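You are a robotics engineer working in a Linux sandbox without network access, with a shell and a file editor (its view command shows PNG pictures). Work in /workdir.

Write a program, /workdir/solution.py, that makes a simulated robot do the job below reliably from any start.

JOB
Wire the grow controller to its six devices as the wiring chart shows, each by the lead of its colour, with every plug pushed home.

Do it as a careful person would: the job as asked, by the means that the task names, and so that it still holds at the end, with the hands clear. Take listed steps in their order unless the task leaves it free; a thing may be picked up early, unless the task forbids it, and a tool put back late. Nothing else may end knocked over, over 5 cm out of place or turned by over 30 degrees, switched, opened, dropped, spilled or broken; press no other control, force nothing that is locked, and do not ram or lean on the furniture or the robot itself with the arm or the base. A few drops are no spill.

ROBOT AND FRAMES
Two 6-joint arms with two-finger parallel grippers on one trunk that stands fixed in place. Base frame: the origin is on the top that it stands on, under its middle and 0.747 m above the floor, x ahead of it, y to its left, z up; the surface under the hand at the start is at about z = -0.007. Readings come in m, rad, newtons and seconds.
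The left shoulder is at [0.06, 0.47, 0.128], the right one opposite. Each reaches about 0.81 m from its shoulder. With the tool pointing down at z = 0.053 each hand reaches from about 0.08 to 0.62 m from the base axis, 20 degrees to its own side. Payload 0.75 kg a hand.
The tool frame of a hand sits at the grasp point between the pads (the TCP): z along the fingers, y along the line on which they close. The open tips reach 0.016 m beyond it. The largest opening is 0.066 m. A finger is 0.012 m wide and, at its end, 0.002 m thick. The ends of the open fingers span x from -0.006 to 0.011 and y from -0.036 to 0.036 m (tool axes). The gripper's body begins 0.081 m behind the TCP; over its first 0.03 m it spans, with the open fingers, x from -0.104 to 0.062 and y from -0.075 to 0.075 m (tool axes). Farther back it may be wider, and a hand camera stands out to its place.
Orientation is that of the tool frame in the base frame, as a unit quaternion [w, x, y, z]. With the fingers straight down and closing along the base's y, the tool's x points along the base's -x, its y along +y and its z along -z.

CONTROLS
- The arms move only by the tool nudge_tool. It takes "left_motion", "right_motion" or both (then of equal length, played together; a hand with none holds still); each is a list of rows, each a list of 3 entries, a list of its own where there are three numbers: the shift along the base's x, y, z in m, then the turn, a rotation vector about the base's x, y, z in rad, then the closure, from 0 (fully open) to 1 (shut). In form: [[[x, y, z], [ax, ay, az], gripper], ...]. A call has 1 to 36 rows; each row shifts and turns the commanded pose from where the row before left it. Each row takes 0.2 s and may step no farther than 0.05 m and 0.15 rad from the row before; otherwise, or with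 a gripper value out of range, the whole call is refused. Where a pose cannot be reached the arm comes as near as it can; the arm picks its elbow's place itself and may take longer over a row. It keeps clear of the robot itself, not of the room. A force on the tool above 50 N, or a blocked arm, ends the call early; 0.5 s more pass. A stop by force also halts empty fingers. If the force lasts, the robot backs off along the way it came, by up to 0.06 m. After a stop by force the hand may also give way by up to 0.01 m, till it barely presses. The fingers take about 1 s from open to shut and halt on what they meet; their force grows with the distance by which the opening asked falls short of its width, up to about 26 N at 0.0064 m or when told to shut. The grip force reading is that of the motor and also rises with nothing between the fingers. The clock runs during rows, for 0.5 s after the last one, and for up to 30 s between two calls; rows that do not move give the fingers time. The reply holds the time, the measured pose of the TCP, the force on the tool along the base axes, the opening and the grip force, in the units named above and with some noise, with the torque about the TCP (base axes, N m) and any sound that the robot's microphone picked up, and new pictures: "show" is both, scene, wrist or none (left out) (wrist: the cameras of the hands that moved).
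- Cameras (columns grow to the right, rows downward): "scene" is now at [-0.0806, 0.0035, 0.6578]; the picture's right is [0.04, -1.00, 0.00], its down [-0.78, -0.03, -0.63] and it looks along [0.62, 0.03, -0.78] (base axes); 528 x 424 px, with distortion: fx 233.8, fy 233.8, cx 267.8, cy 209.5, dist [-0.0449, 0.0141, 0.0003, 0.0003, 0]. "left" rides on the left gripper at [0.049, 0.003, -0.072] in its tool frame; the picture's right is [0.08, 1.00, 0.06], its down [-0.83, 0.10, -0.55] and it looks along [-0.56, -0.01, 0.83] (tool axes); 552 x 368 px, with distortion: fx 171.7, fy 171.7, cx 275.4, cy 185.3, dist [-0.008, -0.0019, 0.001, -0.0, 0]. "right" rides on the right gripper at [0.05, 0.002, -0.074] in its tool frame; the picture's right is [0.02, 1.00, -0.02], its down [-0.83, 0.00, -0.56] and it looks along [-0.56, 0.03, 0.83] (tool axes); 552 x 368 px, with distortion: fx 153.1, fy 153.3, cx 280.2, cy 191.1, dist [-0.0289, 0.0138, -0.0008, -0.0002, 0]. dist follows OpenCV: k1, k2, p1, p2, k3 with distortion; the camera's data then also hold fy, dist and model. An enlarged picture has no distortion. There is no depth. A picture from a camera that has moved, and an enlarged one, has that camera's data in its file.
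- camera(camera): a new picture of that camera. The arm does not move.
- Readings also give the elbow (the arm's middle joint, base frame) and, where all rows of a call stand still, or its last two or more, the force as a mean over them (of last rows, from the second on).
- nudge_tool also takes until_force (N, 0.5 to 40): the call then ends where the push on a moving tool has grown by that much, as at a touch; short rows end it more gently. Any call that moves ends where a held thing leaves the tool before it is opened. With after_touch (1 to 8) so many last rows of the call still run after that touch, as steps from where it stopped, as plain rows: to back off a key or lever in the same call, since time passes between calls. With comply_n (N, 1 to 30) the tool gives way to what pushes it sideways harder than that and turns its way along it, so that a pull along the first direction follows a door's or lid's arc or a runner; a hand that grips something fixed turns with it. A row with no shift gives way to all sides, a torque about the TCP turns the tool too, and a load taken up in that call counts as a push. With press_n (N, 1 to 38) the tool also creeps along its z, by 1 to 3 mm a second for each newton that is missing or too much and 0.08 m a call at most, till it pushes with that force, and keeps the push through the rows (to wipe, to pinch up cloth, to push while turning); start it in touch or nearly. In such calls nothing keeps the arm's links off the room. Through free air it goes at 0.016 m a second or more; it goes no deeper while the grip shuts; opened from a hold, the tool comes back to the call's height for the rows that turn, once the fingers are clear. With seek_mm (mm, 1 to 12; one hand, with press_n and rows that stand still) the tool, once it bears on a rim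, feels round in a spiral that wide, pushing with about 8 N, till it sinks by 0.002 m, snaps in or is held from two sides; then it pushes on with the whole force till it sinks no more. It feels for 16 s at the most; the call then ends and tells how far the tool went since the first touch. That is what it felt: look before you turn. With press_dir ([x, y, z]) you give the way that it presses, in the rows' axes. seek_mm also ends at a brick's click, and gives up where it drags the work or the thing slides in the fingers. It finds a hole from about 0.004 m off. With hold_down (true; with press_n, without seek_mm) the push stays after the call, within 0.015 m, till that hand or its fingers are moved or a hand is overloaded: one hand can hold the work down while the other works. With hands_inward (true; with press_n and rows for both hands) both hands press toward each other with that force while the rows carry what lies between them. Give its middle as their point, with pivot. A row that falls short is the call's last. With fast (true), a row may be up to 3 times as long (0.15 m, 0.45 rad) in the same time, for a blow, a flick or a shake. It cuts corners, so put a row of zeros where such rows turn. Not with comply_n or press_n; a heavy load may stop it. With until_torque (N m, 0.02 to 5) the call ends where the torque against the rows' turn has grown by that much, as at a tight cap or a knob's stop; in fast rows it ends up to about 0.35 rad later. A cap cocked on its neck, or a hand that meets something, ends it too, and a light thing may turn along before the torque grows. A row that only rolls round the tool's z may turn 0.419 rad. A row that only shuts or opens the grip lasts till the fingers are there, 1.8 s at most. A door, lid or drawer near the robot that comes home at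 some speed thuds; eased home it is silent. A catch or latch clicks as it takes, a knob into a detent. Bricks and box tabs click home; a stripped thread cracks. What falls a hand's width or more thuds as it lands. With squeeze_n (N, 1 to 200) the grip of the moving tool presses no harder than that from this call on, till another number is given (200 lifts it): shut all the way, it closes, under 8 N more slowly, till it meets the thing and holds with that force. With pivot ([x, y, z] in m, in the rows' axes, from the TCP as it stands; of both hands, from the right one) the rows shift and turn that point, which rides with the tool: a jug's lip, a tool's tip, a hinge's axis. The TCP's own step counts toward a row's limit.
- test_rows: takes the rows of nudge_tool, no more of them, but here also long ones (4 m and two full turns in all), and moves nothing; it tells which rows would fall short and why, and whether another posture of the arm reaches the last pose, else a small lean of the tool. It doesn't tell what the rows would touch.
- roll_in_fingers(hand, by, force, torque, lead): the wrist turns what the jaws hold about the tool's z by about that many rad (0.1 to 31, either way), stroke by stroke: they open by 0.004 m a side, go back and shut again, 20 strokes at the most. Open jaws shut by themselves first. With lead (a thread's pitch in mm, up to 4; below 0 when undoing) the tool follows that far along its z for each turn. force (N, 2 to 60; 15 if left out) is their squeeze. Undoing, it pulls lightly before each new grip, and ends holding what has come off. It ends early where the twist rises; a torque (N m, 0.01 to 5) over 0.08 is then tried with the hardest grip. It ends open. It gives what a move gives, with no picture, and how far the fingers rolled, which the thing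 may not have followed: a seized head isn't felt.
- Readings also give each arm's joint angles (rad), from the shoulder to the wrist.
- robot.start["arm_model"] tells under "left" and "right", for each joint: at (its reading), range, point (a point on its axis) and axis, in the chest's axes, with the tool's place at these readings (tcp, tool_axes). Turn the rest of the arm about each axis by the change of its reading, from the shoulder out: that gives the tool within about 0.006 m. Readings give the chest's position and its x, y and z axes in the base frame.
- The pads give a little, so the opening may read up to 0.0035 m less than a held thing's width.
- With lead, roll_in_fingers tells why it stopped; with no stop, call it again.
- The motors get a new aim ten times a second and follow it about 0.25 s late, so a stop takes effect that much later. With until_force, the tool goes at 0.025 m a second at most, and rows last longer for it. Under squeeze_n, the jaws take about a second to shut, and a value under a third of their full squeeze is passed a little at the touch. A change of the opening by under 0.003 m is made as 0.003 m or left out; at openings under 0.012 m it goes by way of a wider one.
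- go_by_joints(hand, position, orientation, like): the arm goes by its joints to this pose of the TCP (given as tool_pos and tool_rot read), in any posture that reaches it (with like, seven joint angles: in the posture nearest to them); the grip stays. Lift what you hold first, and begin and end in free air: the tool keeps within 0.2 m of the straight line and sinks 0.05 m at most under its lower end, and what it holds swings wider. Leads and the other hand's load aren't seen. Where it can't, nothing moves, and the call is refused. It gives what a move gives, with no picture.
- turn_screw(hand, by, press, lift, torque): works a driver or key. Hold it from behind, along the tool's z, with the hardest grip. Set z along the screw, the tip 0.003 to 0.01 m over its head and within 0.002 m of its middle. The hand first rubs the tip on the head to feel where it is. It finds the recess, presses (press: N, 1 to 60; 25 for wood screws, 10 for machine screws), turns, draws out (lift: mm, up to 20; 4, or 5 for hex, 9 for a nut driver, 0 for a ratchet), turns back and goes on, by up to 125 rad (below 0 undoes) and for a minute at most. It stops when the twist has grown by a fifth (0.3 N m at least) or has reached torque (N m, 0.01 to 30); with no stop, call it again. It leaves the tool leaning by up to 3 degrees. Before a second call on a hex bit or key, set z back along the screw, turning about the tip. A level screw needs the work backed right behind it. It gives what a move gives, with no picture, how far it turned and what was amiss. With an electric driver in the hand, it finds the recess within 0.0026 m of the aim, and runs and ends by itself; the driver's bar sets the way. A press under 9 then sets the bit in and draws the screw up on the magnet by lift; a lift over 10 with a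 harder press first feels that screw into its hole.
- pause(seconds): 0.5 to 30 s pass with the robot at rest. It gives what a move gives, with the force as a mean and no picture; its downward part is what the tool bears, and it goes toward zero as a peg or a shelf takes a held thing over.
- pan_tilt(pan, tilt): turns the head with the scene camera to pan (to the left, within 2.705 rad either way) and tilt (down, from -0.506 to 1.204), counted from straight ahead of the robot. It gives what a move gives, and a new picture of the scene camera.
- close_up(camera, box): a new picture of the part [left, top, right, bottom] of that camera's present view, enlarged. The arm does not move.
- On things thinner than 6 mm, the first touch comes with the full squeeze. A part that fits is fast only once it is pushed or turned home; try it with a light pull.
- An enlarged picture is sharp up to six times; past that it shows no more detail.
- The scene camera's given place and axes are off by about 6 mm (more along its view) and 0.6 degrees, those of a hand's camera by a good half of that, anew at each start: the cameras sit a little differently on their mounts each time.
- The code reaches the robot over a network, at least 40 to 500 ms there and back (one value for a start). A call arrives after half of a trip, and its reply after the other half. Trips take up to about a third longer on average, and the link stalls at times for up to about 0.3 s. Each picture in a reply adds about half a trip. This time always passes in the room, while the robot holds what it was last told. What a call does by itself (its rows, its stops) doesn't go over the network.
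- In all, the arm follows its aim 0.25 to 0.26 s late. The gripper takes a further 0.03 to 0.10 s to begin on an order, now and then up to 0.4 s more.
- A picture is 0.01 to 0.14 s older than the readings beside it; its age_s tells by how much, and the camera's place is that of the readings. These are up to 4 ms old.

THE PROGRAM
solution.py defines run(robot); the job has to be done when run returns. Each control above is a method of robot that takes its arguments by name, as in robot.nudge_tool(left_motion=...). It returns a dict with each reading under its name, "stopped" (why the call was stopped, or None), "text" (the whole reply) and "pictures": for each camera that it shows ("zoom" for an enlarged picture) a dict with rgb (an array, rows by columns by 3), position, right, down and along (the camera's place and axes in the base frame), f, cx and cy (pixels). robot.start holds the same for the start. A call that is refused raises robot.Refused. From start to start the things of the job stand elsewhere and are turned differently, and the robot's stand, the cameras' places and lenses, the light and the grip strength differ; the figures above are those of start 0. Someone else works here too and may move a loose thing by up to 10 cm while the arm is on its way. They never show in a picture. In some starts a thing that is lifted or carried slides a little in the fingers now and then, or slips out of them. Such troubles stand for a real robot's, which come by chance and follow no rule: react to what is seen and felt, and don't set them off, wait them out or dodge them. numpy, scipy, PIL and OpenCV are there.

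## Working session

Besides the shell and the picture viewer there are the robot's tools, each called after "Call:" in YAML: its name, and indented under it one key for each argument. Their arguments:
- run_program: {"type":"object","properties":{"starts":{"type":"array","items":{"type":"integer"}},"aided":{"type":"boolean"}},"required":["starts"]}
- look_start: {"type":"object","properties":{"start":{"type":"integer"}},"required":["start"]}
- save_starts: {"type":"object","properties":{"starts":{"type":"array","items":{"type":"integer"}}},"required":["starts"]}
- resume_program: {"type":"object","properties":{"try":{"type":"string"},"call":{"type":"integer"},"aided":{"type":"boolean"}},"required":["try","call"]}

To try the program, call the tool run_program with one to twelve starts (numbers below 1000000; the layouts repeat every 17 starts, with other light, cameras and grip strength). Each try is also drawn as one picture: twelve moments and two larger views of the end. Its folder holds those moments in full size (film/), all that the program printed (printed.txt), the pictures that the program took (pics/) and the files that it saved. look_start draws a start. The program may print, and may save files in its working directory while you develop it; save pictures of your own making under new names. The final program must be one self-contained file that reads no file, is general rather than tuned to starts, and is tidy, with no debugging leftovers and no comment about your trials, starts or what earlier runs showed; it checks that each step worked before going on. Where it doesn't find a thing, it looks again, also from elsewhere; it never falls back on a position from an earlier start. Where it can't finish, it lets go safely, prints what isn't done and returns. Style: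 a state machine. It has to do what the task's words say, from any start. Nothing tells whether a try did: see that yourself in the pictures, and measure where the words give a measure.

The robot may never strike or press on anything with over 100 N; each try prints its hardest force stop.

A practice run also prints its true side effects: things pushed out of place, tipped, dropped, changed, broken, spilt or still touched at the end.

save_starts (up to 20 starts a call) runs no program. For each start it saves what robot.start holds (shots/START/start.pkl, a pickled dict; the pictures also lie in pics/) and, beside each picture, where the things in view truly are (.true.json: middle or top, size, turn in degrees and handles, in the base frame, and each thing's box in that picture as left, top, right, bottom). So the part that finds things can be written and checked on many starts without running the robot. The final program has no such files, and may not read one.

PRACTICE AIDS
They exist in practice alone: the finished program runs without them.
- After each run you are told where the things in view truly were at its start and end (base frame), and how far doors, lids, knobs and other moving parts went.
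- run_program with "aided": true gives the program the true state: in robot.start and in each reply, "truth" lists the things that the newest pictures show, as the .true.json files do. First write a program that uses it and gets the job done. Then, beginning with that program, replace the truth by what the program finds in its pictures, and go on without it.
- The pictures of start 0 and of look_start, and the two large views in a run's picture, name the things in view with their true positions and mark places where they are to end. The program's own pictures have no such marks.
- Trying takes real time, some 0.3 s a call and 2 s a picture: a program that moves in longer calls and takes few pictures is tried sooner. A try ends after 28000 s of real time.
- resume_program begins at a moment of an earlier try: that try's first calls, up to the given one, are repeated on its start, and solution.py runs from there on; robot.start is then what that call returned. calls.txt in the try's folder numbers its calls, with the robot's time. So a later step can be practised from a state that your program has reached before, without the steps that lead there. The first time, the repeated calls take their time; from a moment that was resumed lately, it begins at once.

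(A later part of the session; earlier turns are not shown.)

View /workdir/dev/m.png

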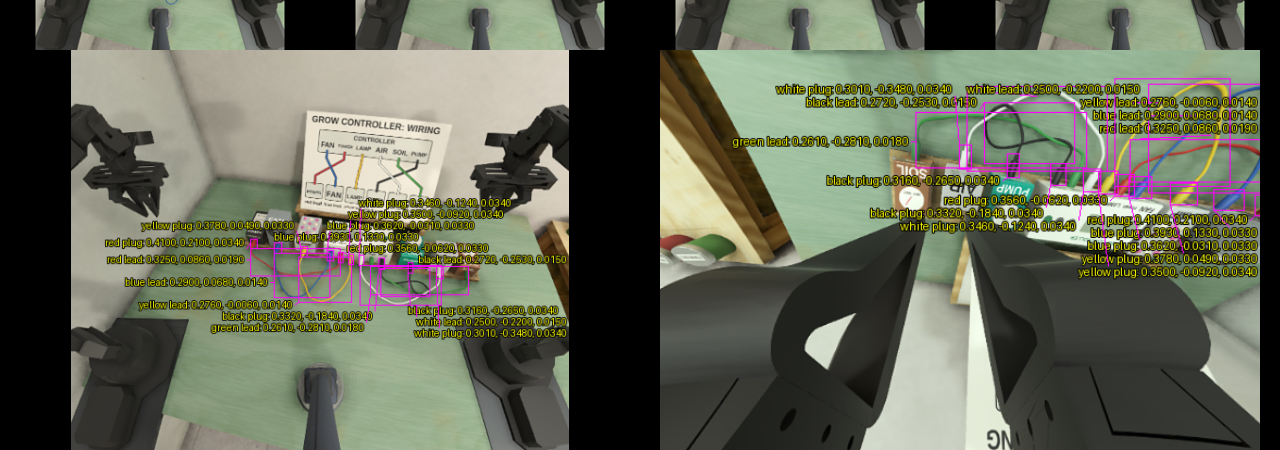

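```bash
cd /workdir && wc -l src/*.py
```

```text
  171 src/10_base.py
  139 src/20_rack.py
   46 src/25_chart.py
  240 src/30_arm.py
   57 src/35_room.py
  122 src/40_calibration.py
  288 src/50_plugs.py
   67 src/55_leads.py
  294 src/60_plan.py
  555 src/70_job.py
 1979 total
```

```bash
cd /workdir && cat src/10_base.py src/30_arm.py src/35_room.py
```

```text
"""Wire the grow controller to its six devices as the wiring chart shows.

The head camera finds the sockets and reads the chart. Each arm then calibrates itself on
the sockets with its hand camera. A state machine takes the plugs one by one from the table
to their sockets, checks every step by eye or by feel, and inspects all twelve at the end.
"""
from collections import Counter
from dataclasses import dataclass, replace
from functools import partial
from itertools import chain, islice, permutations, product

import cv2
import numpy as np
from scipy import ndimage
from scipy.optimize import least_squares, linear_sum_assignment, minimize
from scipy.spatial.distance import cdist
from scipy.spatial.transform import Rotation

UP = np.array([0.0, 0.0, 1.0])
DEG = np.pi / 180
MM = 0.001


class Trouble(Exception):
    """A step did not work; the state machine decides how to go on."""


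# ---------------------------------------------------------------- geometry and pictures

def unit(v):
    return v / np.linalg.norm(v, axis=-1, keepdims=True)


def turn(rotvec):
    return Rotation.from_rotvec(rotvec).as_matrix()


def turn_between(a, b):
    """The rotation vector that takes orientation a to orientation b."""
    return Rotation.from_matrix(b @ a.T).as_rotvec()


def wrap(angle):
    return (angle + np.pi) % (2 * np.pi) - np.pi


def level(heading):
    return np.stack([np.cos(heading), np.sin(heading), np.zeros_like(heading)], axis=-1)


def hand_axes(heading, tilt, roll=0.0):
    """Fingers down, leaning ahead by tilt and rolled about the heading."""
    return (turn(UP * heading) @ turn([roll, 0, 0]) @ turn([0, -tilt, 0])
            @ np.diag([-1.0, 1.0, -1.0]))


def plane_grid(origin, down, right, rows, columns, step):
    """Points of a plane, as an image: rows and columns are (from, to) along its two axes."""
    a = np.arange(rows[0], rows[1] + step / 2, step)
    b = np.arange(columns[0], columns[1] + step / 2, step)
    return origin + a[:, None, None] * np.asarray(down) + b[None, :, None] * np.asarray(right)


def blur(image, sigma):
    return cv2.GaussianBlur(np.ascontiguousarray(image, np.float32), (0, 0), sigma)


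def disc(radius):
    size = 2 * int(round(radius)) + 1
    return cv2.getStructuringElement(cv2.MORPH_ELLIPSE, (size, size))


def peak_of(score):
    return np.unravel_index(np.argmax(score), score.shape)


class View:
    """An undistorted picture with the place and the axes of its camera."""

    def __init__(self, picture):
        self.rgb = picture["rgb"]
        self.f = picture["f"]
        self.centre = np.array([picture["cx"], picture["cy"]]) - 0.5
        self.read_place = np.array(picture["position"], float)
        axes = np.column_stack([picture[name] for name in ("right", "down", "along")])
        self.read_axes = Rotation.from_matrix(axes).as_matrix()
        self.place, self.axes = self.read_place, self.read_axes
        self.joints = self.opening = None

    def project(self, points):
        local = (points - self.place) @ self.axes
        return self.centre + self.f * local[..., :2] / np.maximum(local[..., 2:], 1e-4)

    def pixel_at(self, point):
        return np.linalg.norm(point - self.place) / self.f

    def margin(self, points):
        """How many pixels the points lie inside the picture; below zero outside."""
        pixels = self.project(points)
        return np.minimum(pixels, np.array(self.rgb.shape[1::-1]) - 1 - pixels).min(-1)

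    def sample(self, points, image=None):
        """The picture, or an image made from it, at a two-dimensional array of points."""
        image = self.rgb.astype(np.float32) if image is None else image
        pixels = np.clip(self.project(points), -9, 9999).astype(np.float32)
        return cv2.remap(image, pixels, None, cv2.INTER_LINEAR, borderMode=cv2.BORDER_REPLICATE)

    def values(self, points, image):
        """A one-channel image made from the picture, at any points; zero outside."""
        return ndimage.map_coordinates(image, np.moveaxis(self.project(points), -1, 0)[::-1], order=1)


def mosaic(views, points):
    """The points' colours, each from the view that holds it best, and where any view does."""
    image = np.zeros(points.shape, np.float32)
    best = np.zeros(points.shape[:2])
    for view in views:
        margin = view.margin(points)
        better = margin > best
        image[better] = view.sample(points)[better]
        best[better] = margin[better]
    return image, best > 0


def close_up(robot, camera, direction, half_width):
    """An enlarged picture round a direction (camera axes), half_width wide as a tangent."""
    lens = robot.start["pictures"][camera]
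    size = np.array(lens["rgb"].shape[1::-1], float)
    flat = direction[:2] / max(direction[2], 0.2 * np.linalg.norm(direction))
    k1, k2 = lens["dist"][:2] if "dist" in lens else (0.0, 0.0)
    square = min(flat @ flat, 2.0)
    middle = [lens["cx"], lens["cy"]] + lens["f"] * flat * (1 + k1 * square + k2 * square ** 2)
    half = min(half_width * lens["f"], size[0] / 2) * size / size[0]
    middle = np.clip(middle, half, size - half)
    box = [float(value) for value in np.r_[middle - half, middle + half]]
    return View(robot.close_up(camera=camera, box=box)["pictures"]["zoom"])


class Head:
    """The scene camera, with the correction of its pose that calibration finds."""

    def __init__(self, robot):
        self.robot = robot
        self.error = np.zeros(6)
        self.view = None

    def aim(self, pan, tilt):
        self.view = View(self.robot.pan_tilt(pan=pan, tilt=tilt)["pictures"]["scene"])

    def camera_pose(self, view, error):
        return view.read_place + view.read_axes @ error[3:], view.read_axes @ turn(error[:3])

    def correct(self, view):
        view.place, view.axes = self.camera_pose(view, self.error)
        return view

    def look(self, point, half_width):
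        self.correct(self.view)
        direction = (point - self.view.place) @ self.view.axes
        return self.correct(close_up(self.robot, "scene", direction, half_width))

    def cover(self, points):
        """The closest view that holds all the points."""
        self.correct(self.view)
        local = (np.array(points) - self.view.place) @ self.view.axes
        low, high = np.percentile(local / local[:, 2:], (0, 100), axis=0)
        rows, columns = self.view.rgb.shape[:2]
        half_width = ((high - low) * [1, columns / rows, 0]).max() / 2
        return self.correct(close_up(self.robot, "scene", (low + high) / 2, half_width))


# ---------------------------------------------------------------- the arms

JOINTS = [0, 1, 3, 4, 5, 6]             # the entries of the readings that are real joints
FULL_OPENING = 0.066
FINGER_END = np.array([0.004, 0.0, 0.0155])     # the middle of the tips' edges, tool frame
JOINT_FRICTION = np.array([0.003, 0.016, 0.0055, 0.004, 0.005, 0.003])    # rad of command
JOINT_SAG = np.array([0.0, 0.002, -0.01, 0.0, 0.0, 0.0])
JOINT_STIFFNESS = np.array([140.0, 140.0, 330.0, 28.0, 55.0, 10.0])         # N m per rad
MAX_ROWS = 36


class Chain:
    """The kinematics of one arm."""

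    def __init__(self, model, chest):
        self.axis = unit(np.array(model["axis"], float)[JOINTS])
        self.point = np.array(model["point"])[JOINTS] + chest
        self.at = np.array(model["at"])[JOINTS]
        self.low, self.high = np.array(model["range"])[JOINTS].T
        self.tcp = np.array(model["tcp"]) + chest
        self.tool_axes = Rotation.from_matrix(np.transpose(model["tool_axes"])).as_matrix()
        self.cross = np.cross(np.eye(3), self.axis[:, None])

    def links(self, joints):
        """The tool's place and axes, and a point on each joint's axis with its direction."""
        angle = (joints - self.at)[:, None, None]
        turns = (np.eye(3) + np.sin(angle) * self.cross
                 + (1 - np.cos(angle)) * self.cross @ self.cross)
        rotation, shift, points, axes = np.eye(3), np.zeros(3), [], []
        for point, axis, own in zip(self.point, self.axis, turns):
            points.append(rotation @ point + shift)
            axes.append(rotation @ axis)
            rotation = rotation @ own
            shift = points[-1] - rotation @ point
        return (rotation @ self.tcp + shift, rotation @ self.tool_axes,
                np.array(points), np.array(axes))

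    def miss(self, joints, place, axes):
        """What is left from these joints to a pose, and how each joint changes the pose."""
        now_place, now_axes, points, directions = self.links(joints)
        jacobian = np.hstack([np.cross(directions, now_place - points), directions]).T
        return np.r_[place - now_place, turn_between(now_axes, axes)], jacobian

    def refine(self, joints, place, axes):
        """Coarsely read joints, brought to agree with the tool's finely read pose."""
        miss, jacobian = self.miss(joints, place, axes)
        weighted = jacobian.T / np.repeat([0.1 * MM, 0.0006], 3) ** 2
        return joints + np.linalg.solve(weighted @ jacobian + np.eye(6) / 0.002 ** 2,
                                        weighted @ miss)

    def solve(self, place, axes, seed):
        """The joints for a pose, or None where it is out of reach."""
        joints = seed.copy()
        twist = self.links(seed)[1].T @ axes
        joints[5] += (np.arctan2(twist[1, 0] - twist[0, 1], twist[0, 0] + twist[1, 1])
                      * np.sign(self.axis[5] @ self.tool_axes[:, 2]))
        for _ in range(25):
            miss, jacobian = self.miss(joints, place, axes)
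            if np.abs(miss).max() < 1e-6:
                joints[5] = wrap(joints[5])
                return joints if self.room(joints) > 0 else None
            step = np.linalg.solve(jacobian.T @ jacobian + 1e-7 * np.eye(6), jacobian.T @ miss)
            joints += step / max(1.0, np.abs(step).max() / 0.4)
        return None

    def room(self, joints):
        return np.minimum(joints - self.low, self.high - joints).min()


def lead_of(joints, senses):
    """How far the command leads joints that turn in these senses, by friction and by sag."""
    lean = np.sin(joints[..., 1:2]) * np.eye(6)[1]
    return senses * (JOINT_FRICTION + 0.005 * lean) + JOINT_SAG - 0.017 * lean


class Arm:
    """One arm with its hand camera. Poses are true ones, as far as calibration knows them.

    error: the joints' offsets, the camera's turn about the fingertips, and shifts of the
    shoulder and of the tool.
    """

    def __init__(self, robot, side):
        self.robot, self.side = robot, side
        self.sign = 1 if side == "left" else -1
        self.chain = Chain(robot.start["arm_model"][side], robot.start["chest position"])
        self.error = np.zeros(15)
        self.closure = 0.0
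        self.heard = Counter()
        self.wall_side, self.elbow_limit = np.zeros(3), np.inf
        self.read(robot.start)
        self.command = self.joints.copy()
        camera = View(robot.start["pictures"][side])
        self.read_mount_place = (camera.place - self.chain.tcp) @ self.chain.tool_axes
        self.mount_place = self.read_mount_place
        self.mount_axes = self.chain.tool_axes.T @ camera.axes

    def read(self, reply):
        joints = np.array(reply[f"{self.side}_joint angles"], float)[JOINTS]
        axes = Rotation.from_quat(np.roll(reply[f"{self.side}_tool_rot"], -1)).as_matrix()
        self.joints = self.chain.refine(joints, reply[f"{self.side}_tool_pos"], axes)
        self.opening = reply[f"{self.side}_grip_width"]
        self.heard.update({sound: str(reply.get("heard")).count(sound) for sound in ("snap", "pop")})

    def pose_at(self, joints, error):
        place, axes = self.chain.links(joints + error[:6])[:2]
        return place + error[9:12] + axes @ error[12:], axes

    @property
    def pose(self):
        return self.pose_at(self.joints, self.error)

    def joints_for(self, place, axes, seed=None):
        seed = self.chain.at if seed is None else seed
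        joints = self.chain.solve(place - self.error[9:12] - axes @ self.error[12:], axes,
                                  seed + self.error[:6])
        return None if joints is None else joints - self.error[:6]

    def within_reach(self, place, axes):
        """The place itself, or else one a little nearer, lower or farther from the wall."""
        homeward = unit((self.chain.point[0] - place) * [1, 1, 0])
        shifts = [back * homeward - down * UP for back, down in product(range(13), range(3))]
        shifts += [-aside * self.wall_side for aside in range(1, 10)]
        for shift in sorted(shifts, key=lambda shift: np.linalg.norm(shift[:2]) - 3 * shift[2]):
            joints = self.joints_for(place + 0.01 * shift, axes)
            if joints is not None and self.chain.room(joints) > 0.03:
                elbow = self.chain.links(joints + self.error[:6])[2][2]
                if elbow @ self.wall_side < self.elbow_limit:
                    return place + 0.01 * shift
        return place

    def camera_pose(self, view, error):
        place, axes = self.pose_at(view.joints, error)
        twist = turn(error[6:9])
        mount_place = FINGER_END + twist @ (self.mount_place - FINGER_END)
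        return place + axes @ mount_place, axes @ twist @ self.mount_axes

    def correct(self, view):
        view.place, view.axes = self.camera_pose(view, self.error)
        return view

    def look(self, point, half_width):
        place, axes = self.pose
        direction = ((point - place) @ axes - self.mount_place) @ self.mount_axes
        view = close_up(self.robot, self.side, direction, half_width)
        axes = view.read_axes @ self.mount_axes.T
        place = view.read_place - axes @ self.read_mount_place
        view.joints = self.joints = self.chain.refine(self.joints, place, axes)
        view.opening = self.opening
        return self.correct(view)

    def send(self, commands, **options):
        """Plays joint commands as rows; tells why the robot stopped, or None."""
        poses = [self.chain.links(joints)[:2] for joints in [self.command, *commands]]
        rows = []
        for a, b in zip(poses, poses[1:]):
            shift, twist = b[0] - a[0], turn_between(a[1], b[1])
            parts = 1 + int(max(np.linalg.norm(shift) / 0.048, np.linalg.norm(twist) / 0.145))
            rows += [[(shift / parts).tolist(), (twist / parts).tolist(), self.closure]] * parts
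        for first in range(0, len(rows), MAX_ROWS):
            motion = {f"{self.side}_motion": rows[first:first + MAX_ROWS]}
            reply = self.robot.nudge_tool(**motion, **options)
            self.read(reply)
            if reply["stopped"]:
                self.command = self.joints.copy()
                return reply["stopped"]
        self.command = commands[-1]
        return None

    def path(self, joints, place, axes, stride):
        """Joints along a straight line to a pose, easing off toward its end."""
        goal = self.joints_for(place, axes)
        if goal is None:
            raise Trouble(f"the {self.side} hand cannot reach there")
        start, start_axes = self.pose_at(joints, self.error)
        length = max(np.linalg.norm(place - start) / stride, np.abs(goal - joints).max() / 0.11,
                     np.linalg.norm(turn_between(start_axes, axes)) / 0.11)
        speeds = np.r_[np.ones(int(length)), 0.65, 0.3, 0.05]
        path = []
        for part in np.cumsum(speeds) / speeds.sum():
            between = joints + part * (goal - joints)
            straight = self.joints_for(start + part * (place - start),
                                       self.pose_at(between, self.error)[1], between)
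            path.append(between if straight is None else straight)
        return path

    def move(self, places, axes, stride=0.035, trust=1.0):
        """Moves straight to a place, or through several, with the joints' play made up for.

        Where the arm comes to rest tells where its command lies. trust is how far to go by
        that: 0 for a move that may end in touch with something.
        """
        *way, goal = np.reshape(places, (-1, 3))
        path = [self.joints]
        for place in [*(self.within_reach(place, axes) for place in way), goal]:
            path += self.path(path[-1], place, axes, stride)
        path = np.array(path[1:])
        rest = lead_of(self.joints, 0)
        sense = np.clip((self.command - self.joints - rest) / (lead_of(self.joints, 1) - rest), -1, 1)
        senses = []
        for step in np.diff(path, axis=0, prepend=[self.joints]):
            sense = np.clip(sense + step / 0.001, -1, 1)
            senses.append(sense)
        stopped = self.send(path + lead_of(path, np.array(senses)))
        if stopped:
            raise Trouble(f"the {self.side} arm was stopped: {stopped}")
        self.command = self.command + trust * (self.joints - path[-1])

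    def move_near(self, places, axes, **options):
        """Moves through places in free air, as near to them as it can."""
        self.move([*places[:-1], self.within_reach(places[-1], axes)], axes, **options)

    def push(self, point, direction, force, axes):
        """Bears on what is held with a force through a point, and turns about that point to axes.

        Sideways the arm is slack. Tells why the robot stopped, or None.
        """
        true_joints = self.joints + self.error[:6]
        jacobian = self.chain.miss(true_joints, *self.chain.links(true_joints)[:2])[1]
        lever, twist = point - self.pose[0], turn_between(self.pose[1], axes)
        swing = np.linalg.solve(jacobian, np.r_[np.cross(lever, twist), twist])
        rates = np.linalg.solve(jacobian, np.r_[direction, 0, 0, 0]) * np.sign(force)
        torques = force * jacobian.T @ np.r_[direction, np.cross(lever, direction)]
        strained = self.joints + swing + torques / JOINT_STIFFNESS
        turning, bearing = (strained + lead_of(self.joints, np.clip(senses, -1, 1))
                            for senses in (swing / 0.002 + 2 * rates, 4 * rates))
        rows = 1 + int(np.abs(turning - self.command).max() / 0.025)
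        return self.send([*np.linspace(self.command, turning, rows + 1)[1:], bearing])

    def open_to(self, opening):
        """Sets the opening for the rows to come."""
        self.closure = float(np.clip(1 - opening / FULL_OPENING, 0, 1))

    def grip(self, opening):
        rows = 2 + int(5 * abs(opening - self.opening) / FULL_OPENING)
        self.open_to(opening)
        if self.send([self.command] * rows):
            self.send([self.command] * rows)


SIDE_ROOM = 0.60                        # the table reaches so far to the left of the rack's middle
CONTROLLER_SIZE = (0.106, 0.037)        # half its width, and its height over the sockets
DEVICE_SIZES = [(0.036, height) for height in (0.028, 0.093, 0.03, 0.06, 0.068, 0.033)]
LINK_RADIUS = 0.04
POLE_RADIUS, FOOT_RADIUS = 0.055, 0.16  # of the head's pole and of an arm's foot
HAND = MM * np.array([                  # fingers, their rail, the camera and the motor's box
    *product((-11, 20), (-20, 20), (-16,)), *product((-25, 30), (-32, 0, 32), (-48,)),
    *product((-20, 24), range(-75, 76, 25), (-75, -100)), *product((65,), (-10, 10), (-74, -95)),
    *product((-104, -60), (-28, 0, 28), (-97,)), *product((-114,), (-28, 0, 28), (-122, -140))])


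def box_distance(points, low, high):
    beyond = np.maximum(low - points, points - high)
    return np.linalg.norm(np.maximum(beyond, 0), axis=-1) + np.minimum(beyond.max(-1), 0)


def clearance(arm, rack, joints):
    """The least gap between the arm, without its fingertips, and what stands round it."""
    place, axes, pivots, _ = arm.chain.links(joints + arm.error[:6])
    links = np.vstack([np.linspace(pivots[2], pivots[4], 5), (place + 3 * pivots[4]) / 4])
    points = rack.local(np.vstack([place + HAND @ axes.T, links]))
    middles = [0.0, *rack.local(rack.sockets[6:])[:, 1]]
    boxes = [box_distance(points, [0, middle - half, -1], [1, middle + half, height])
             for middle, (half, height) in zip(middles, [CONTROLLER_SIZE, *DEVICE_SIZES])]
    on_chart = (points - [CHART_FOOT[0], 0, CHART_FOOT[1]]) @ turn([0, CHART_LEAN, 0])
    chart = box_distance(on_chart, [-0.02, -0.25, -1], [1, 0.25, 0.32])
    pole = np.linalg.norm((points - rack.local(np.zeros(3)))[:, :2], axis=1) - POLE_RADIUS
    gaps = np.min([*boxes, chart, pole, points[:, 2] + SOCKET_HEIGHT, SIDE_ROOM - points[:, 1]], axis=0)
    return min(gaps[:len(HAND)].min(), gaps[len(HAND):].min() - LINK_RADIUS)


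def reachable(arm, rack, place, axes, gap):
    joints = arm.joints_for(place, axes)
    return (joints is not None and arm.chain.room(joints) > 0.08
            and clearance(arm, rack, joints) > gap)


def footprints(arms):
    """What the robot stands on, as rows of (x, y, radius)."""
    return np.array([(0, 0, POLE_RADIUS), *((*arm.chain.point[0, :2], FOOT_RADIUS) for arm in arms)])


def room_round(points, discs):
    """How far each point lies, seen from above, from the nearest of some discs (x, y, radius)."""
    return (cdist(points[:, :2], discs[:, :2]) - discs[:, 2]).min(1)


def within_easy_reach(arm, rack, spots):
    """Whether an arm can take a plug that points at the rack from each of many spots."""
    shoulder = arm.chain.point[0] * [1, 1, 0]
    to_wrist = (spots - 0.07 * rack.inward) * [1, 1, 0] - shoulder
    distance = np.linalg.norm(to_wrist, axis=1)
    passing = np.clip(to_wrist @ -shoulder / distance ** 2, 0, 1)
    from_pole = np.linalg.norm(shoulder + passing[:, None] * to_wrist, axis=1)
    return (distance > 0.17) & (distance < 0.56) & (from_pole > POLE_RADIUS + LINK_RADIUS + 0.025)
```

```bash
cd /workdir && cat src/60_plan.py src/55_leads.py
```

```text
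# ---------------------------------------------------------------- planning

WORK_TILT = 20 * DEG
DETOUR = 2.0                            # the cost of laying a plug down and taking it anew
BURIED = 3.0                            # so cramped a plug is worth moving beforehand

# Ways to set the hand over a lead (turn, tilt, roll, in degrees) with their costs, the best first.
HAND_STYLES = [(0, 20, 0, 0.0), (0, 30, 0, 0.2), (0, 15, 0, 0.3)] + [
    (flip, 0, roll, 0.4 + flip / 180 + abs(roll) / 40)
    for flip in (0, 180) for roll in (0, 12, -12, 24, -24)]


@dataclass
class Grasp:
    """A pose of the tool with its tips on the table, round the point hold at one end of a lead.

    draw: for a hold on the cable, the shift that pulls the plug clear; None for one on the plug.
    direct: whether the plug can go into its socket as it is then held.
    """

    arm: Arm
    lead: Lead
    end: int
    hold: np.ndarray
    place: np.ndarray
    axes: np.ndarray
    opening: float
    draw: np.ndarray
    cost: float
    direct: bool = False
    on_table: bool = True

    @property
    def plug(self):
        return self.lead.plugs[self.end]

    @property
    def socket(self):
        return self.lead.sockets[self.end]

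    @property
    def kind(self):
        return self.lead.colour, self.draw is None

    def following(self, plug):
        """The same grasp for the plug as seen from close by."""
        swing = turn(UP * (plug.heading - self.plug.heading))
        plugs = [plug if end == self.end else other for end, other in enumerate(self.lead.plugs)]
        return replace(self, lead=replace(self.lead, plugs=plugs), axes=swing @ self.axes,
                       place=plug.middle + swing @ (self.place - self.plug.middle))

    def off_the_table(self, plug):
        """The like grasp, with the fingers wide and even, for a plug that is up in the air."""
        grasp = self.following(plug)
        return replace(grasp, place=plug.middle + grasp.axes @ (0.9 * BODY_RADIUS * UP - FINGER_END),
                       opening=2 * BODY_RADIUS + 0.01, direct=False, on_table=False)


class Planner:
    """Works out the next move from how the leads lie. Obstacles are rows of (x, y, radius)."""

    def __init__(self, arms, rack, sight, leads, fruitless):
        self.arms, self.rack, self.sight, self.table = arms, rack, sight, sight.table
        self.leads, self.fruitless = leads, fruitless

    def tried_before(self, kind, points):
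        """How often grasps of a kind about these points have not led to a seated plug."""
        return sum(np.exp(-np.linalg.norm(points - grasp.hold, axis=-1) / 0.015)
                   for grasp in self.fruitless if grasp.kind == kind)

    def cable_discs(self, course):
        """Where a cable hangs in the air its place is less sure, so it counts as wider."""
        return np.c_[course[:, :2], CABLE_RADIUS + 0.2 * (course[:, 2] - self.table)]

    def plug_discs(self, plug):
        radius = 4.5 * MM if plug.middle[2] < self.table + 0.02 else 0.012
        return np.array([[*plug.along(along)[:2], radius] for along in np.linspace(-0.018, 0.018, 9)])

    def other_leads(self, lead):
        discs = [[(0, 0, POLE_RADIUS)]]
        for other in self.leads:
            if other.colour != lead.colour:
                discs += [self.cable_discs(other.course), *map(self.plug_discs, other.plugs)]
        return np.vstack(discs)

    def obstacles(self, lead, end, clear):
        """All but one plug of a lead and the points clear of its cable, counted from that end."""
        return np.vstack([self.other_leads(lead), self.plug_discs(lead.plugs[1 - end]),
                          self.cable_discs(np.delete(lead.course_from(end), clear, axis=0))])

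    def when_wired(self, lead):
        """What a lead will cover once both of its plugs are home."""
        plugs = [seated_plug(self.rack, lead.colour, socket) for socket in lead.sockets]
        cable = self.cable_discs(foreseen_course(plugs, self.table)) + [0, 0, 5 * MM]
        return np.vstack([cable, *map(self.plug_discs, plugs)])

    def finger_room(self, discs, point, heading, radius):
        """How far left and right of a hold the fingers best come down, and how cramped they are."""
        along, aside = turn(-UP * heading)[:2, :2] @ (discs[:, :2] - point[:2]).T
        beyond = np.maximum(np.abs(along) - 6 * MM, 0)
        gaps = np.arange(1, 6) * MM
        reaches, total = [], 0.0
        for side in (1, -1):
            outer = radius + gaps[:, None] + 2 * MM
            room = np.hypot(beyond, side * aside - np.clip(side * aside, 0, outer)) - discs[:, 2]
            corner = self.rack.local(point + outer * level(heading + side * np.pi / 2))[:, 0]
            room = np.minimum(room.min(1), -corner - BOARD_LIP - 4 * MM)
            costs = (np.minimum(room - 3 * MM, 0) / (3 * MM)) ** 2 + (gaps / gaps[-1] - 1) ** 2
            reaches.append(radius + gaps[costs.argmin()])
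            total += costs.min()
        return reaches, total

    def holds(self, lead, end):
        """Where an end may be taken: by the plug's body, or by the cable to pull the plug clear."""
        plug, course = lead.plugs[end], lead.course_from(end)
        if plug.score:
            discs = self.obstacles(lead, end, slice(0, 5))
            for along in (-0.001, -0.006, 0.004):
                yield plug.along(along), plug.heading, discs, None, abs(along) / 0.015
        others = self.other_leads(lead)
        for step in range(1, len(course) // 2, 2):
            back = unit((course[step + 1] - course[step - 1]) * [1, 1, 0])
            goal = course[step] + min(RELIEF_END + step * CABLE_STEP, 0.1) * back
            goal -= max(self.rack.local(goal)[0] + 0.08, 0) * self.rack.inward
            track = np.linspace(course[step], goal, 30)
            if lead.seated[1 - end]:
                reach = np.linalg.norm(track - course[-1], axis=1)
                tether = max(0.9 * (len(course) - 1 - step) * CABLE_STEP, reach[0])
                track = track[np.logical_and.accumulate(reach <= tether)]
            draw, ploughs = track[-1] - track[0], room_round(track, others).min() < 4 * MM
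            if np.linalg.norm(draw) > 0.018:
                discs = self.obstacles(lead, end, slice(max(step - 4, 0), step + 5))
                yield (course[step], np.arctan2(-back[1], -back[0]), discs, draw,
                       DETOUR + 1 + step / 12 + 4 * ploughs)

    def serves(self, arm, socket):
        """Whether an arm reaches a socket with ease, or else better than the other one."""
        def elbow(some_arm):
            joints = some_arm.joints_for(place, hand_axes(self.rack.heading, WORK_TILT))
            return -np.inf if joints is None else joints[2] + some_arm.error[2]

        place = self.rack.sockets[socket] - BODY_HALF * self.rack.inward + 0.008 * UP
        return elbow(arm) >= min(0.7, max(map(elbow, self.arms)))

    def is_direct(self, grasp):
        there = grasp.following(seated_plug(self.rack, grasp.lead.colour, grasp.socket))
        return (there.axes[:, 2] @ self.rack.inward > 0.2 and self.serves(grasp.arm, grasp.socket)
                and reachable(grasp.arm, self.rack, there.place, there.axes, MM))

    def best_grasp(self, lead, end):
        """The cheapest way to take an end of a lead, or None."""
        best = None
        for hold, heading, discs, draw, cost in self.holds(lead, end):
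            radius = BODY_RADIUS * self.rack.scale if draw is None else CABLE_RADIUS + 2 * MM
            (left, right), cramped = self.finger_room(discs, hold, heading, radius)
            cost += cramped + 2 * self.tried_before((lead.colour, draw is None), hold)
            between = hold + level(heading + np.pi / 2) * (left - right) / 2
            for arm, (flip, tilt, roll, style_cost) in product(self.arms, HAND_STYLES):
                if best and cost + style_cost >= best.cost:
                    continue
                axes = hand_axes(heading + flip * DEG, tilt * DEG, roll * DEG)
                corner = np.abs(axes[2, :2]) @ [0.005, (left + right) / 2 + 0.002]
                depth = (hold[2] - corner - self.table) / -axes[2, 2]
                place = between + axes @ (depth * UP - FINGER_END)
                places = [place] if draw is None else [place, place + draw]
                if corner > radius - (1.5 if draw is None else 2.5) * MM or not all(
                        reachable(arm, self.rack, spot, axes, 0.005) for spot in places):
                    continue
                grasp = Grasp(arm, lead, end, hold, place, axes, left + right, draw, cost + style_cost)
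                if draw is None:
                    grasp.direct = self.is_direct(grasp)
                    grasp.cost += 0 if grasp.direct else DETOUR
                if best is None or grasp.cost < best.cost:
                    best = grasp
        return best

    def grasp_in_socket(self, lead, socket, stand_out):
        """The grasp for a plug that is in its socket but not home."""
        end, axes = lead.sockets.index(socket), hand_axes(self.rack.heading, WORK_TILT)
        arm, plug = next(arm for arm in self.arms if self.serves(arm, socket)), lead.plugs[end]
        grasp = Grasp(arm, lead, end, plug.middle, plug.middle, axes, 0.0, None, 0.0)
        return grasp.off_the_table(replace(plug, middle=plug.middle - stand_out * plug.axis))

    def covered(self, lead):
        """How cramped each loose end of the other leads will be once a lead is wired."""
        discs = self.when_wired(lead)
        return {(other.colour, end): self.finger_room(discs, other.plugs[end].middle,
                                                      other.plugs[end].heading, BODY_RADIUS)[1]
                for other in self.leads if other is not lead for end in other.loose_ends}

    def lies_under(self, lead, other):
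        fine = ndimage.zoom(self.sight.at_height(lead.course, 0), (4, 1), order=1)
        crossing = fine[cdist(fine, self.sight.at_height(other.course, 0)).min(1) < 5 * MM]
        hidden = self.sight.paint(crossing, other.colour) - self.sight.paint(crossing, lead.colour)
        return hidden.max(initial=0) > 0.5

    def is_pinned(self, lead):
        """Whether a lead lies under another, so that laying its plugs aside may hook the two."""
        return any(self.lies_under(lead, other) for other in self.leads if other is not lead)

    def order(self, leads, setbacks):
        """The order of wiring that buries the fewest loose plugs and drags the fewest leads."""
        covered = {lead.colour: self.covered(lead) for lead in leads}
        pinned = {lead.colour: self.is_pinned(lead) for lead in leads}
        under = {(a.colour, b.colour): self.lies_under(a, b) for a, b in permutations(leads, 2)}

        def harm(order):
            total = 0.0
            for rank, lead in enumerate(order):
                total += rank * (20 * any(lead.seated) - 8 * (setbacks[lead.colour] // 3) ** 2)
                total += sum(0.8 * under[before.colour, lead.colour] for before in order[:rank])
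                for end in lead.loose_ends:
                    worst = max((covered[before.colour][lead.colour, end] for before in order[:rank]),
                                default=0)
                    total += ramp(worst, 0, BURIED) * (1 + pinned[lead.colour])
                total += 0.05 * (len(order) - rank) * sum(
                    covered[lead.colour][later.colour, end] > BURIED
                    for later in order[rank + 1:] for end in later.loose_ends)
            return total

        return min(permutations(leads), key=harm)

    def crossing(self, lead, end, places):
        """By how much a plug at these places is on the wrong side of its partner."""
        apart = (places - lead.plugs[1 - end].middle) @ self.rack.left * (1 - 2 * end)
        return np.maximum(0.05 - apart, 0)

    def dragging(self, lead, end, places):
        """How far a plug at these places drags its partner."""
        return np.maximum(np.linalg.norm(places - lead.plugs[1 - end].middle, axis=-1) - 0.22, 0)

    def next_grasp(self, order, may_clear):
        """The next grasp, and whether its plug only has to get out of the first lead's way."""
        lead = order[0]
        covered = self.covered(lead)
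        grasps = [self.best_grasp(other, end) for other in order[1:] for end in other.loose_ends
                  if may_clear and covered[other.colour, end] > BURIED and not self.is_pinned(other)]
        grasps = [grasp for grasp in grasps if grasp and grasp.draw is None and grasp.cost < 6]
        if grasps:
            return min(grasps, key=lambda grasp: grasp.cost), True

        def cost(grasp):
            socket = self.rack.sockets[grasp.socket]
            return (grasp.cost + 150 * self.crossing(lead, grasp.end, socket)
                    + 20 * self.dragging(lead, grasp.end, socket))

        grasps = [self.best_grasp(lead, end) for end in lead.loose_ends]
        return min(filter(None, grasps), key=cost, default=None), False

    def snags(self, lead):
        """The seated cables that lie over a loose lead, though their sockets are aside from its own."""
        def span(some_lead):
            return self.rack.sockets[some_lead.sockets] @ self.rack.left

        return [other.course for other in self.leads if any(other.seated) and not any(lead.seated)
                and (span(other).min() > span(lead).max() or span(other).max() < span(lead).min())
                and self.lies_under(lead, other)]

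    def hauling_place(self, grasp, axes):
        """Where to take a plug so that all of its lead comes free of its snags."""
        places = np.array([self.rack.point(*spot) for spot in product(
            (0.1, 0.13, 0.16, 0.19), np.linspace(-0.39, 0.39, 27), (0.08, 0.13, 0.18, 0.23))])
        places = places[within_easy_reach(grasp.arm, self.rack, places)
                        & (room_round(places, footprints(self.arms)) > 0.04)]
        short = np.maximum(CABLE_LENGTH + 0.11 - cdist(places, np.vstack(self.snags(grasp.lead))).min(1), 0)
        costs = (15 * short + self.rack.local(places) @ [3, 0, 3]
                 + np.linalg.norm(places - self.rack.sockets[grasp.socket], axis=1))
        for place in places[np.argsort(costs)]:
            if reachable(grasp.arm, self.rack, place, axes, 0.01):
                return place
        raise Trouble(f"there is no room to haul the {grasp.lead.colour} lead free")

    def resting_places(self, grasp, order):
        """Where a plug may be laid pointing at the rack, the best first: clear now and later."""
        lead, end, rack = grasp.lead, grasp.end, self.rack
        origin = np.r_[rack.centre[:2], self.table + BODY_RADIUS * rack.scale]
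        spots = plane_grid(origin, -rack.inward, rack.left, (0.06, 0.26), (-0.44, 0.44), 0.006)
        spots = spots.reshape(-1, 3)
        earlier = order[:[other.colour for other in order].index(lead.colour)]
        discs = np.vstack([self.obstacles(lead, end, slice(0, 50)), footprints(self.arms),
                           *map(self.when_wired, earlier)])
        room = np.min([room_round(spots + along * rack.inward, discs) + spare
                       for along, spare in ((0.012, 0.003), (0, 0), (-0.014, 0.003), (-0.03, 0.012))], axis=0)
        costs = ((np.minimum(room - 0.028, 0) / 0.01) ** 2
                 + 4 * np.linalg.norm(spots - grasp.plug.middle, axis=1)
                 + 3 * np.linalg.norm(spots - rack.sockets[grasp.socket], axis=1)
                 + 60 * self.crossing(lead, end, spots) + 2 * self.tried_before(grasp.kind, spots)
                 + (100 if any(lead.seated) else 20) * self.dragging(lead, end, spots))
        in_reach = np.any([within_easy_reach(arm, rack, spots) for arm in self.arms
                           if self.serves(arm, grasp.socket)], axis=0)
        costs += ~in_reach * (0.5 if earlier else 6.0)
        return spots[np.argsort(costs)]


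@dataclass
class Lead:
    """A lead as it lies. Its plugs go to its sockets in this order, the left one first."""

    colour: str
    sockets: list
    plugs: list
    seated: list
    course: np.ndarray

    @property
    def loose_ends(self):
        return [end for end in (0, 1) if not self.seated[end]]

    def course_from(self, end):
        return self.course[::-1] if end else self.course


def seated_plug(rack, colour, socket):
    middle = rack.sockets[socket] - BODY_HALF * rack.scale * rack.inward
    return Plug(colour, rack.scale, middle, rack.inward, 1.0)


def cable_heights(plugs, table, count):
    """How high a cable runs over the table, as it droops from plug to plug."""
    first, last = (plug.middle[2] - table - CABLE_RADIUS for plug in plugs)
    way = np.linspace(0, CABLE_LENGTH, count)
    droops = [rise * np.cos(np.pi / 2 * ramp(gone, 0, 0.8 * np.sqrt(rise))) ** 1.5
              for rise, gone in ((first, way), (last, way[::-1]))]
    taut = min(first, last) * ramp(np.linalg.norm(plugs[0].middle - plugs[1].middle), 0.2, 0.33)
    return CABLE_RADIUS + np.maximum(np.max(droops, axis=0), taut)


def foreseen_course(plugs, table):
    """The course that a cable will take between two plugs."""
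    part = np.linspace(0, 1, 70)[:, None]
    first, last = (plug.along(-RELIEF_END) for plug in plugs)
    chord = first + part ** 3 * (10 - 15 * part + 6 * part ** 2) * (last - first)
    belly = -3 * part * (1 - part) * ((1 - part) * plugs[0].axis + part * plugs[1].axis)
    curves = chord + np.linspace(0, 0.25, 60)[:, None, None] * belly
    lengths = np.linalg.norm(np.diff(curves, axis=1), axis=2).sum(1)
    curve = curves[np.abs(lengths - 0.97 * CABLE_LENGTH).argmin()]
    return np.c_[curve[:, :2], table + cable_heights(plugs, table, len(curve))]


def find_lead(sight, rack, colour, sockets, seated):
    """The lead of a colour, its plugs matched to its sockets so that it opens without a loop."""
    sockets = sorted(sockets, key=lambda socket: -rack.sockets[socket] @ rack.left)
    fixed = [socket in seated for socket in sockets]
    plugs = [seated_plug(rack, colour, socket) for socket in sockets if socket in seated]
    if not all(fixed):
        plugs += [plug for plug in sight.plugs(colour) if not any(
            home.overlaps(sight.at_height(plug.middle, SOCKET_HEIGHT)) for home in plugs)]
    if not plugs:
        return None
    span = CABLE_LENGTH + 2 * RELIEF_END
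    other, course = sight.trace(
        plugs[0], [plug for plug in plugs[1:] if np.linalg.norm(plug.middle - plugs[0].middle) < span])
    plugs = [plugs[0], other]
    first, last = (wrap(plug.heading - rack.heading) for plug in plugs)
    from_left = fixed[0] if any(fixed) else course[-1, 2] - course[0, 2] + first - last > 0
    flat = course * [1, 1, 0] + (sight.table + CABLE_RADIUS) * UP
    course = sight.at_height(flat, cable_heights(plugs, sight.table, len(course)))
    order = slice(None, None, 1 if from_left else -1)
    return Lead(colour, sockets, plugs[order], fixed, course[order])
```

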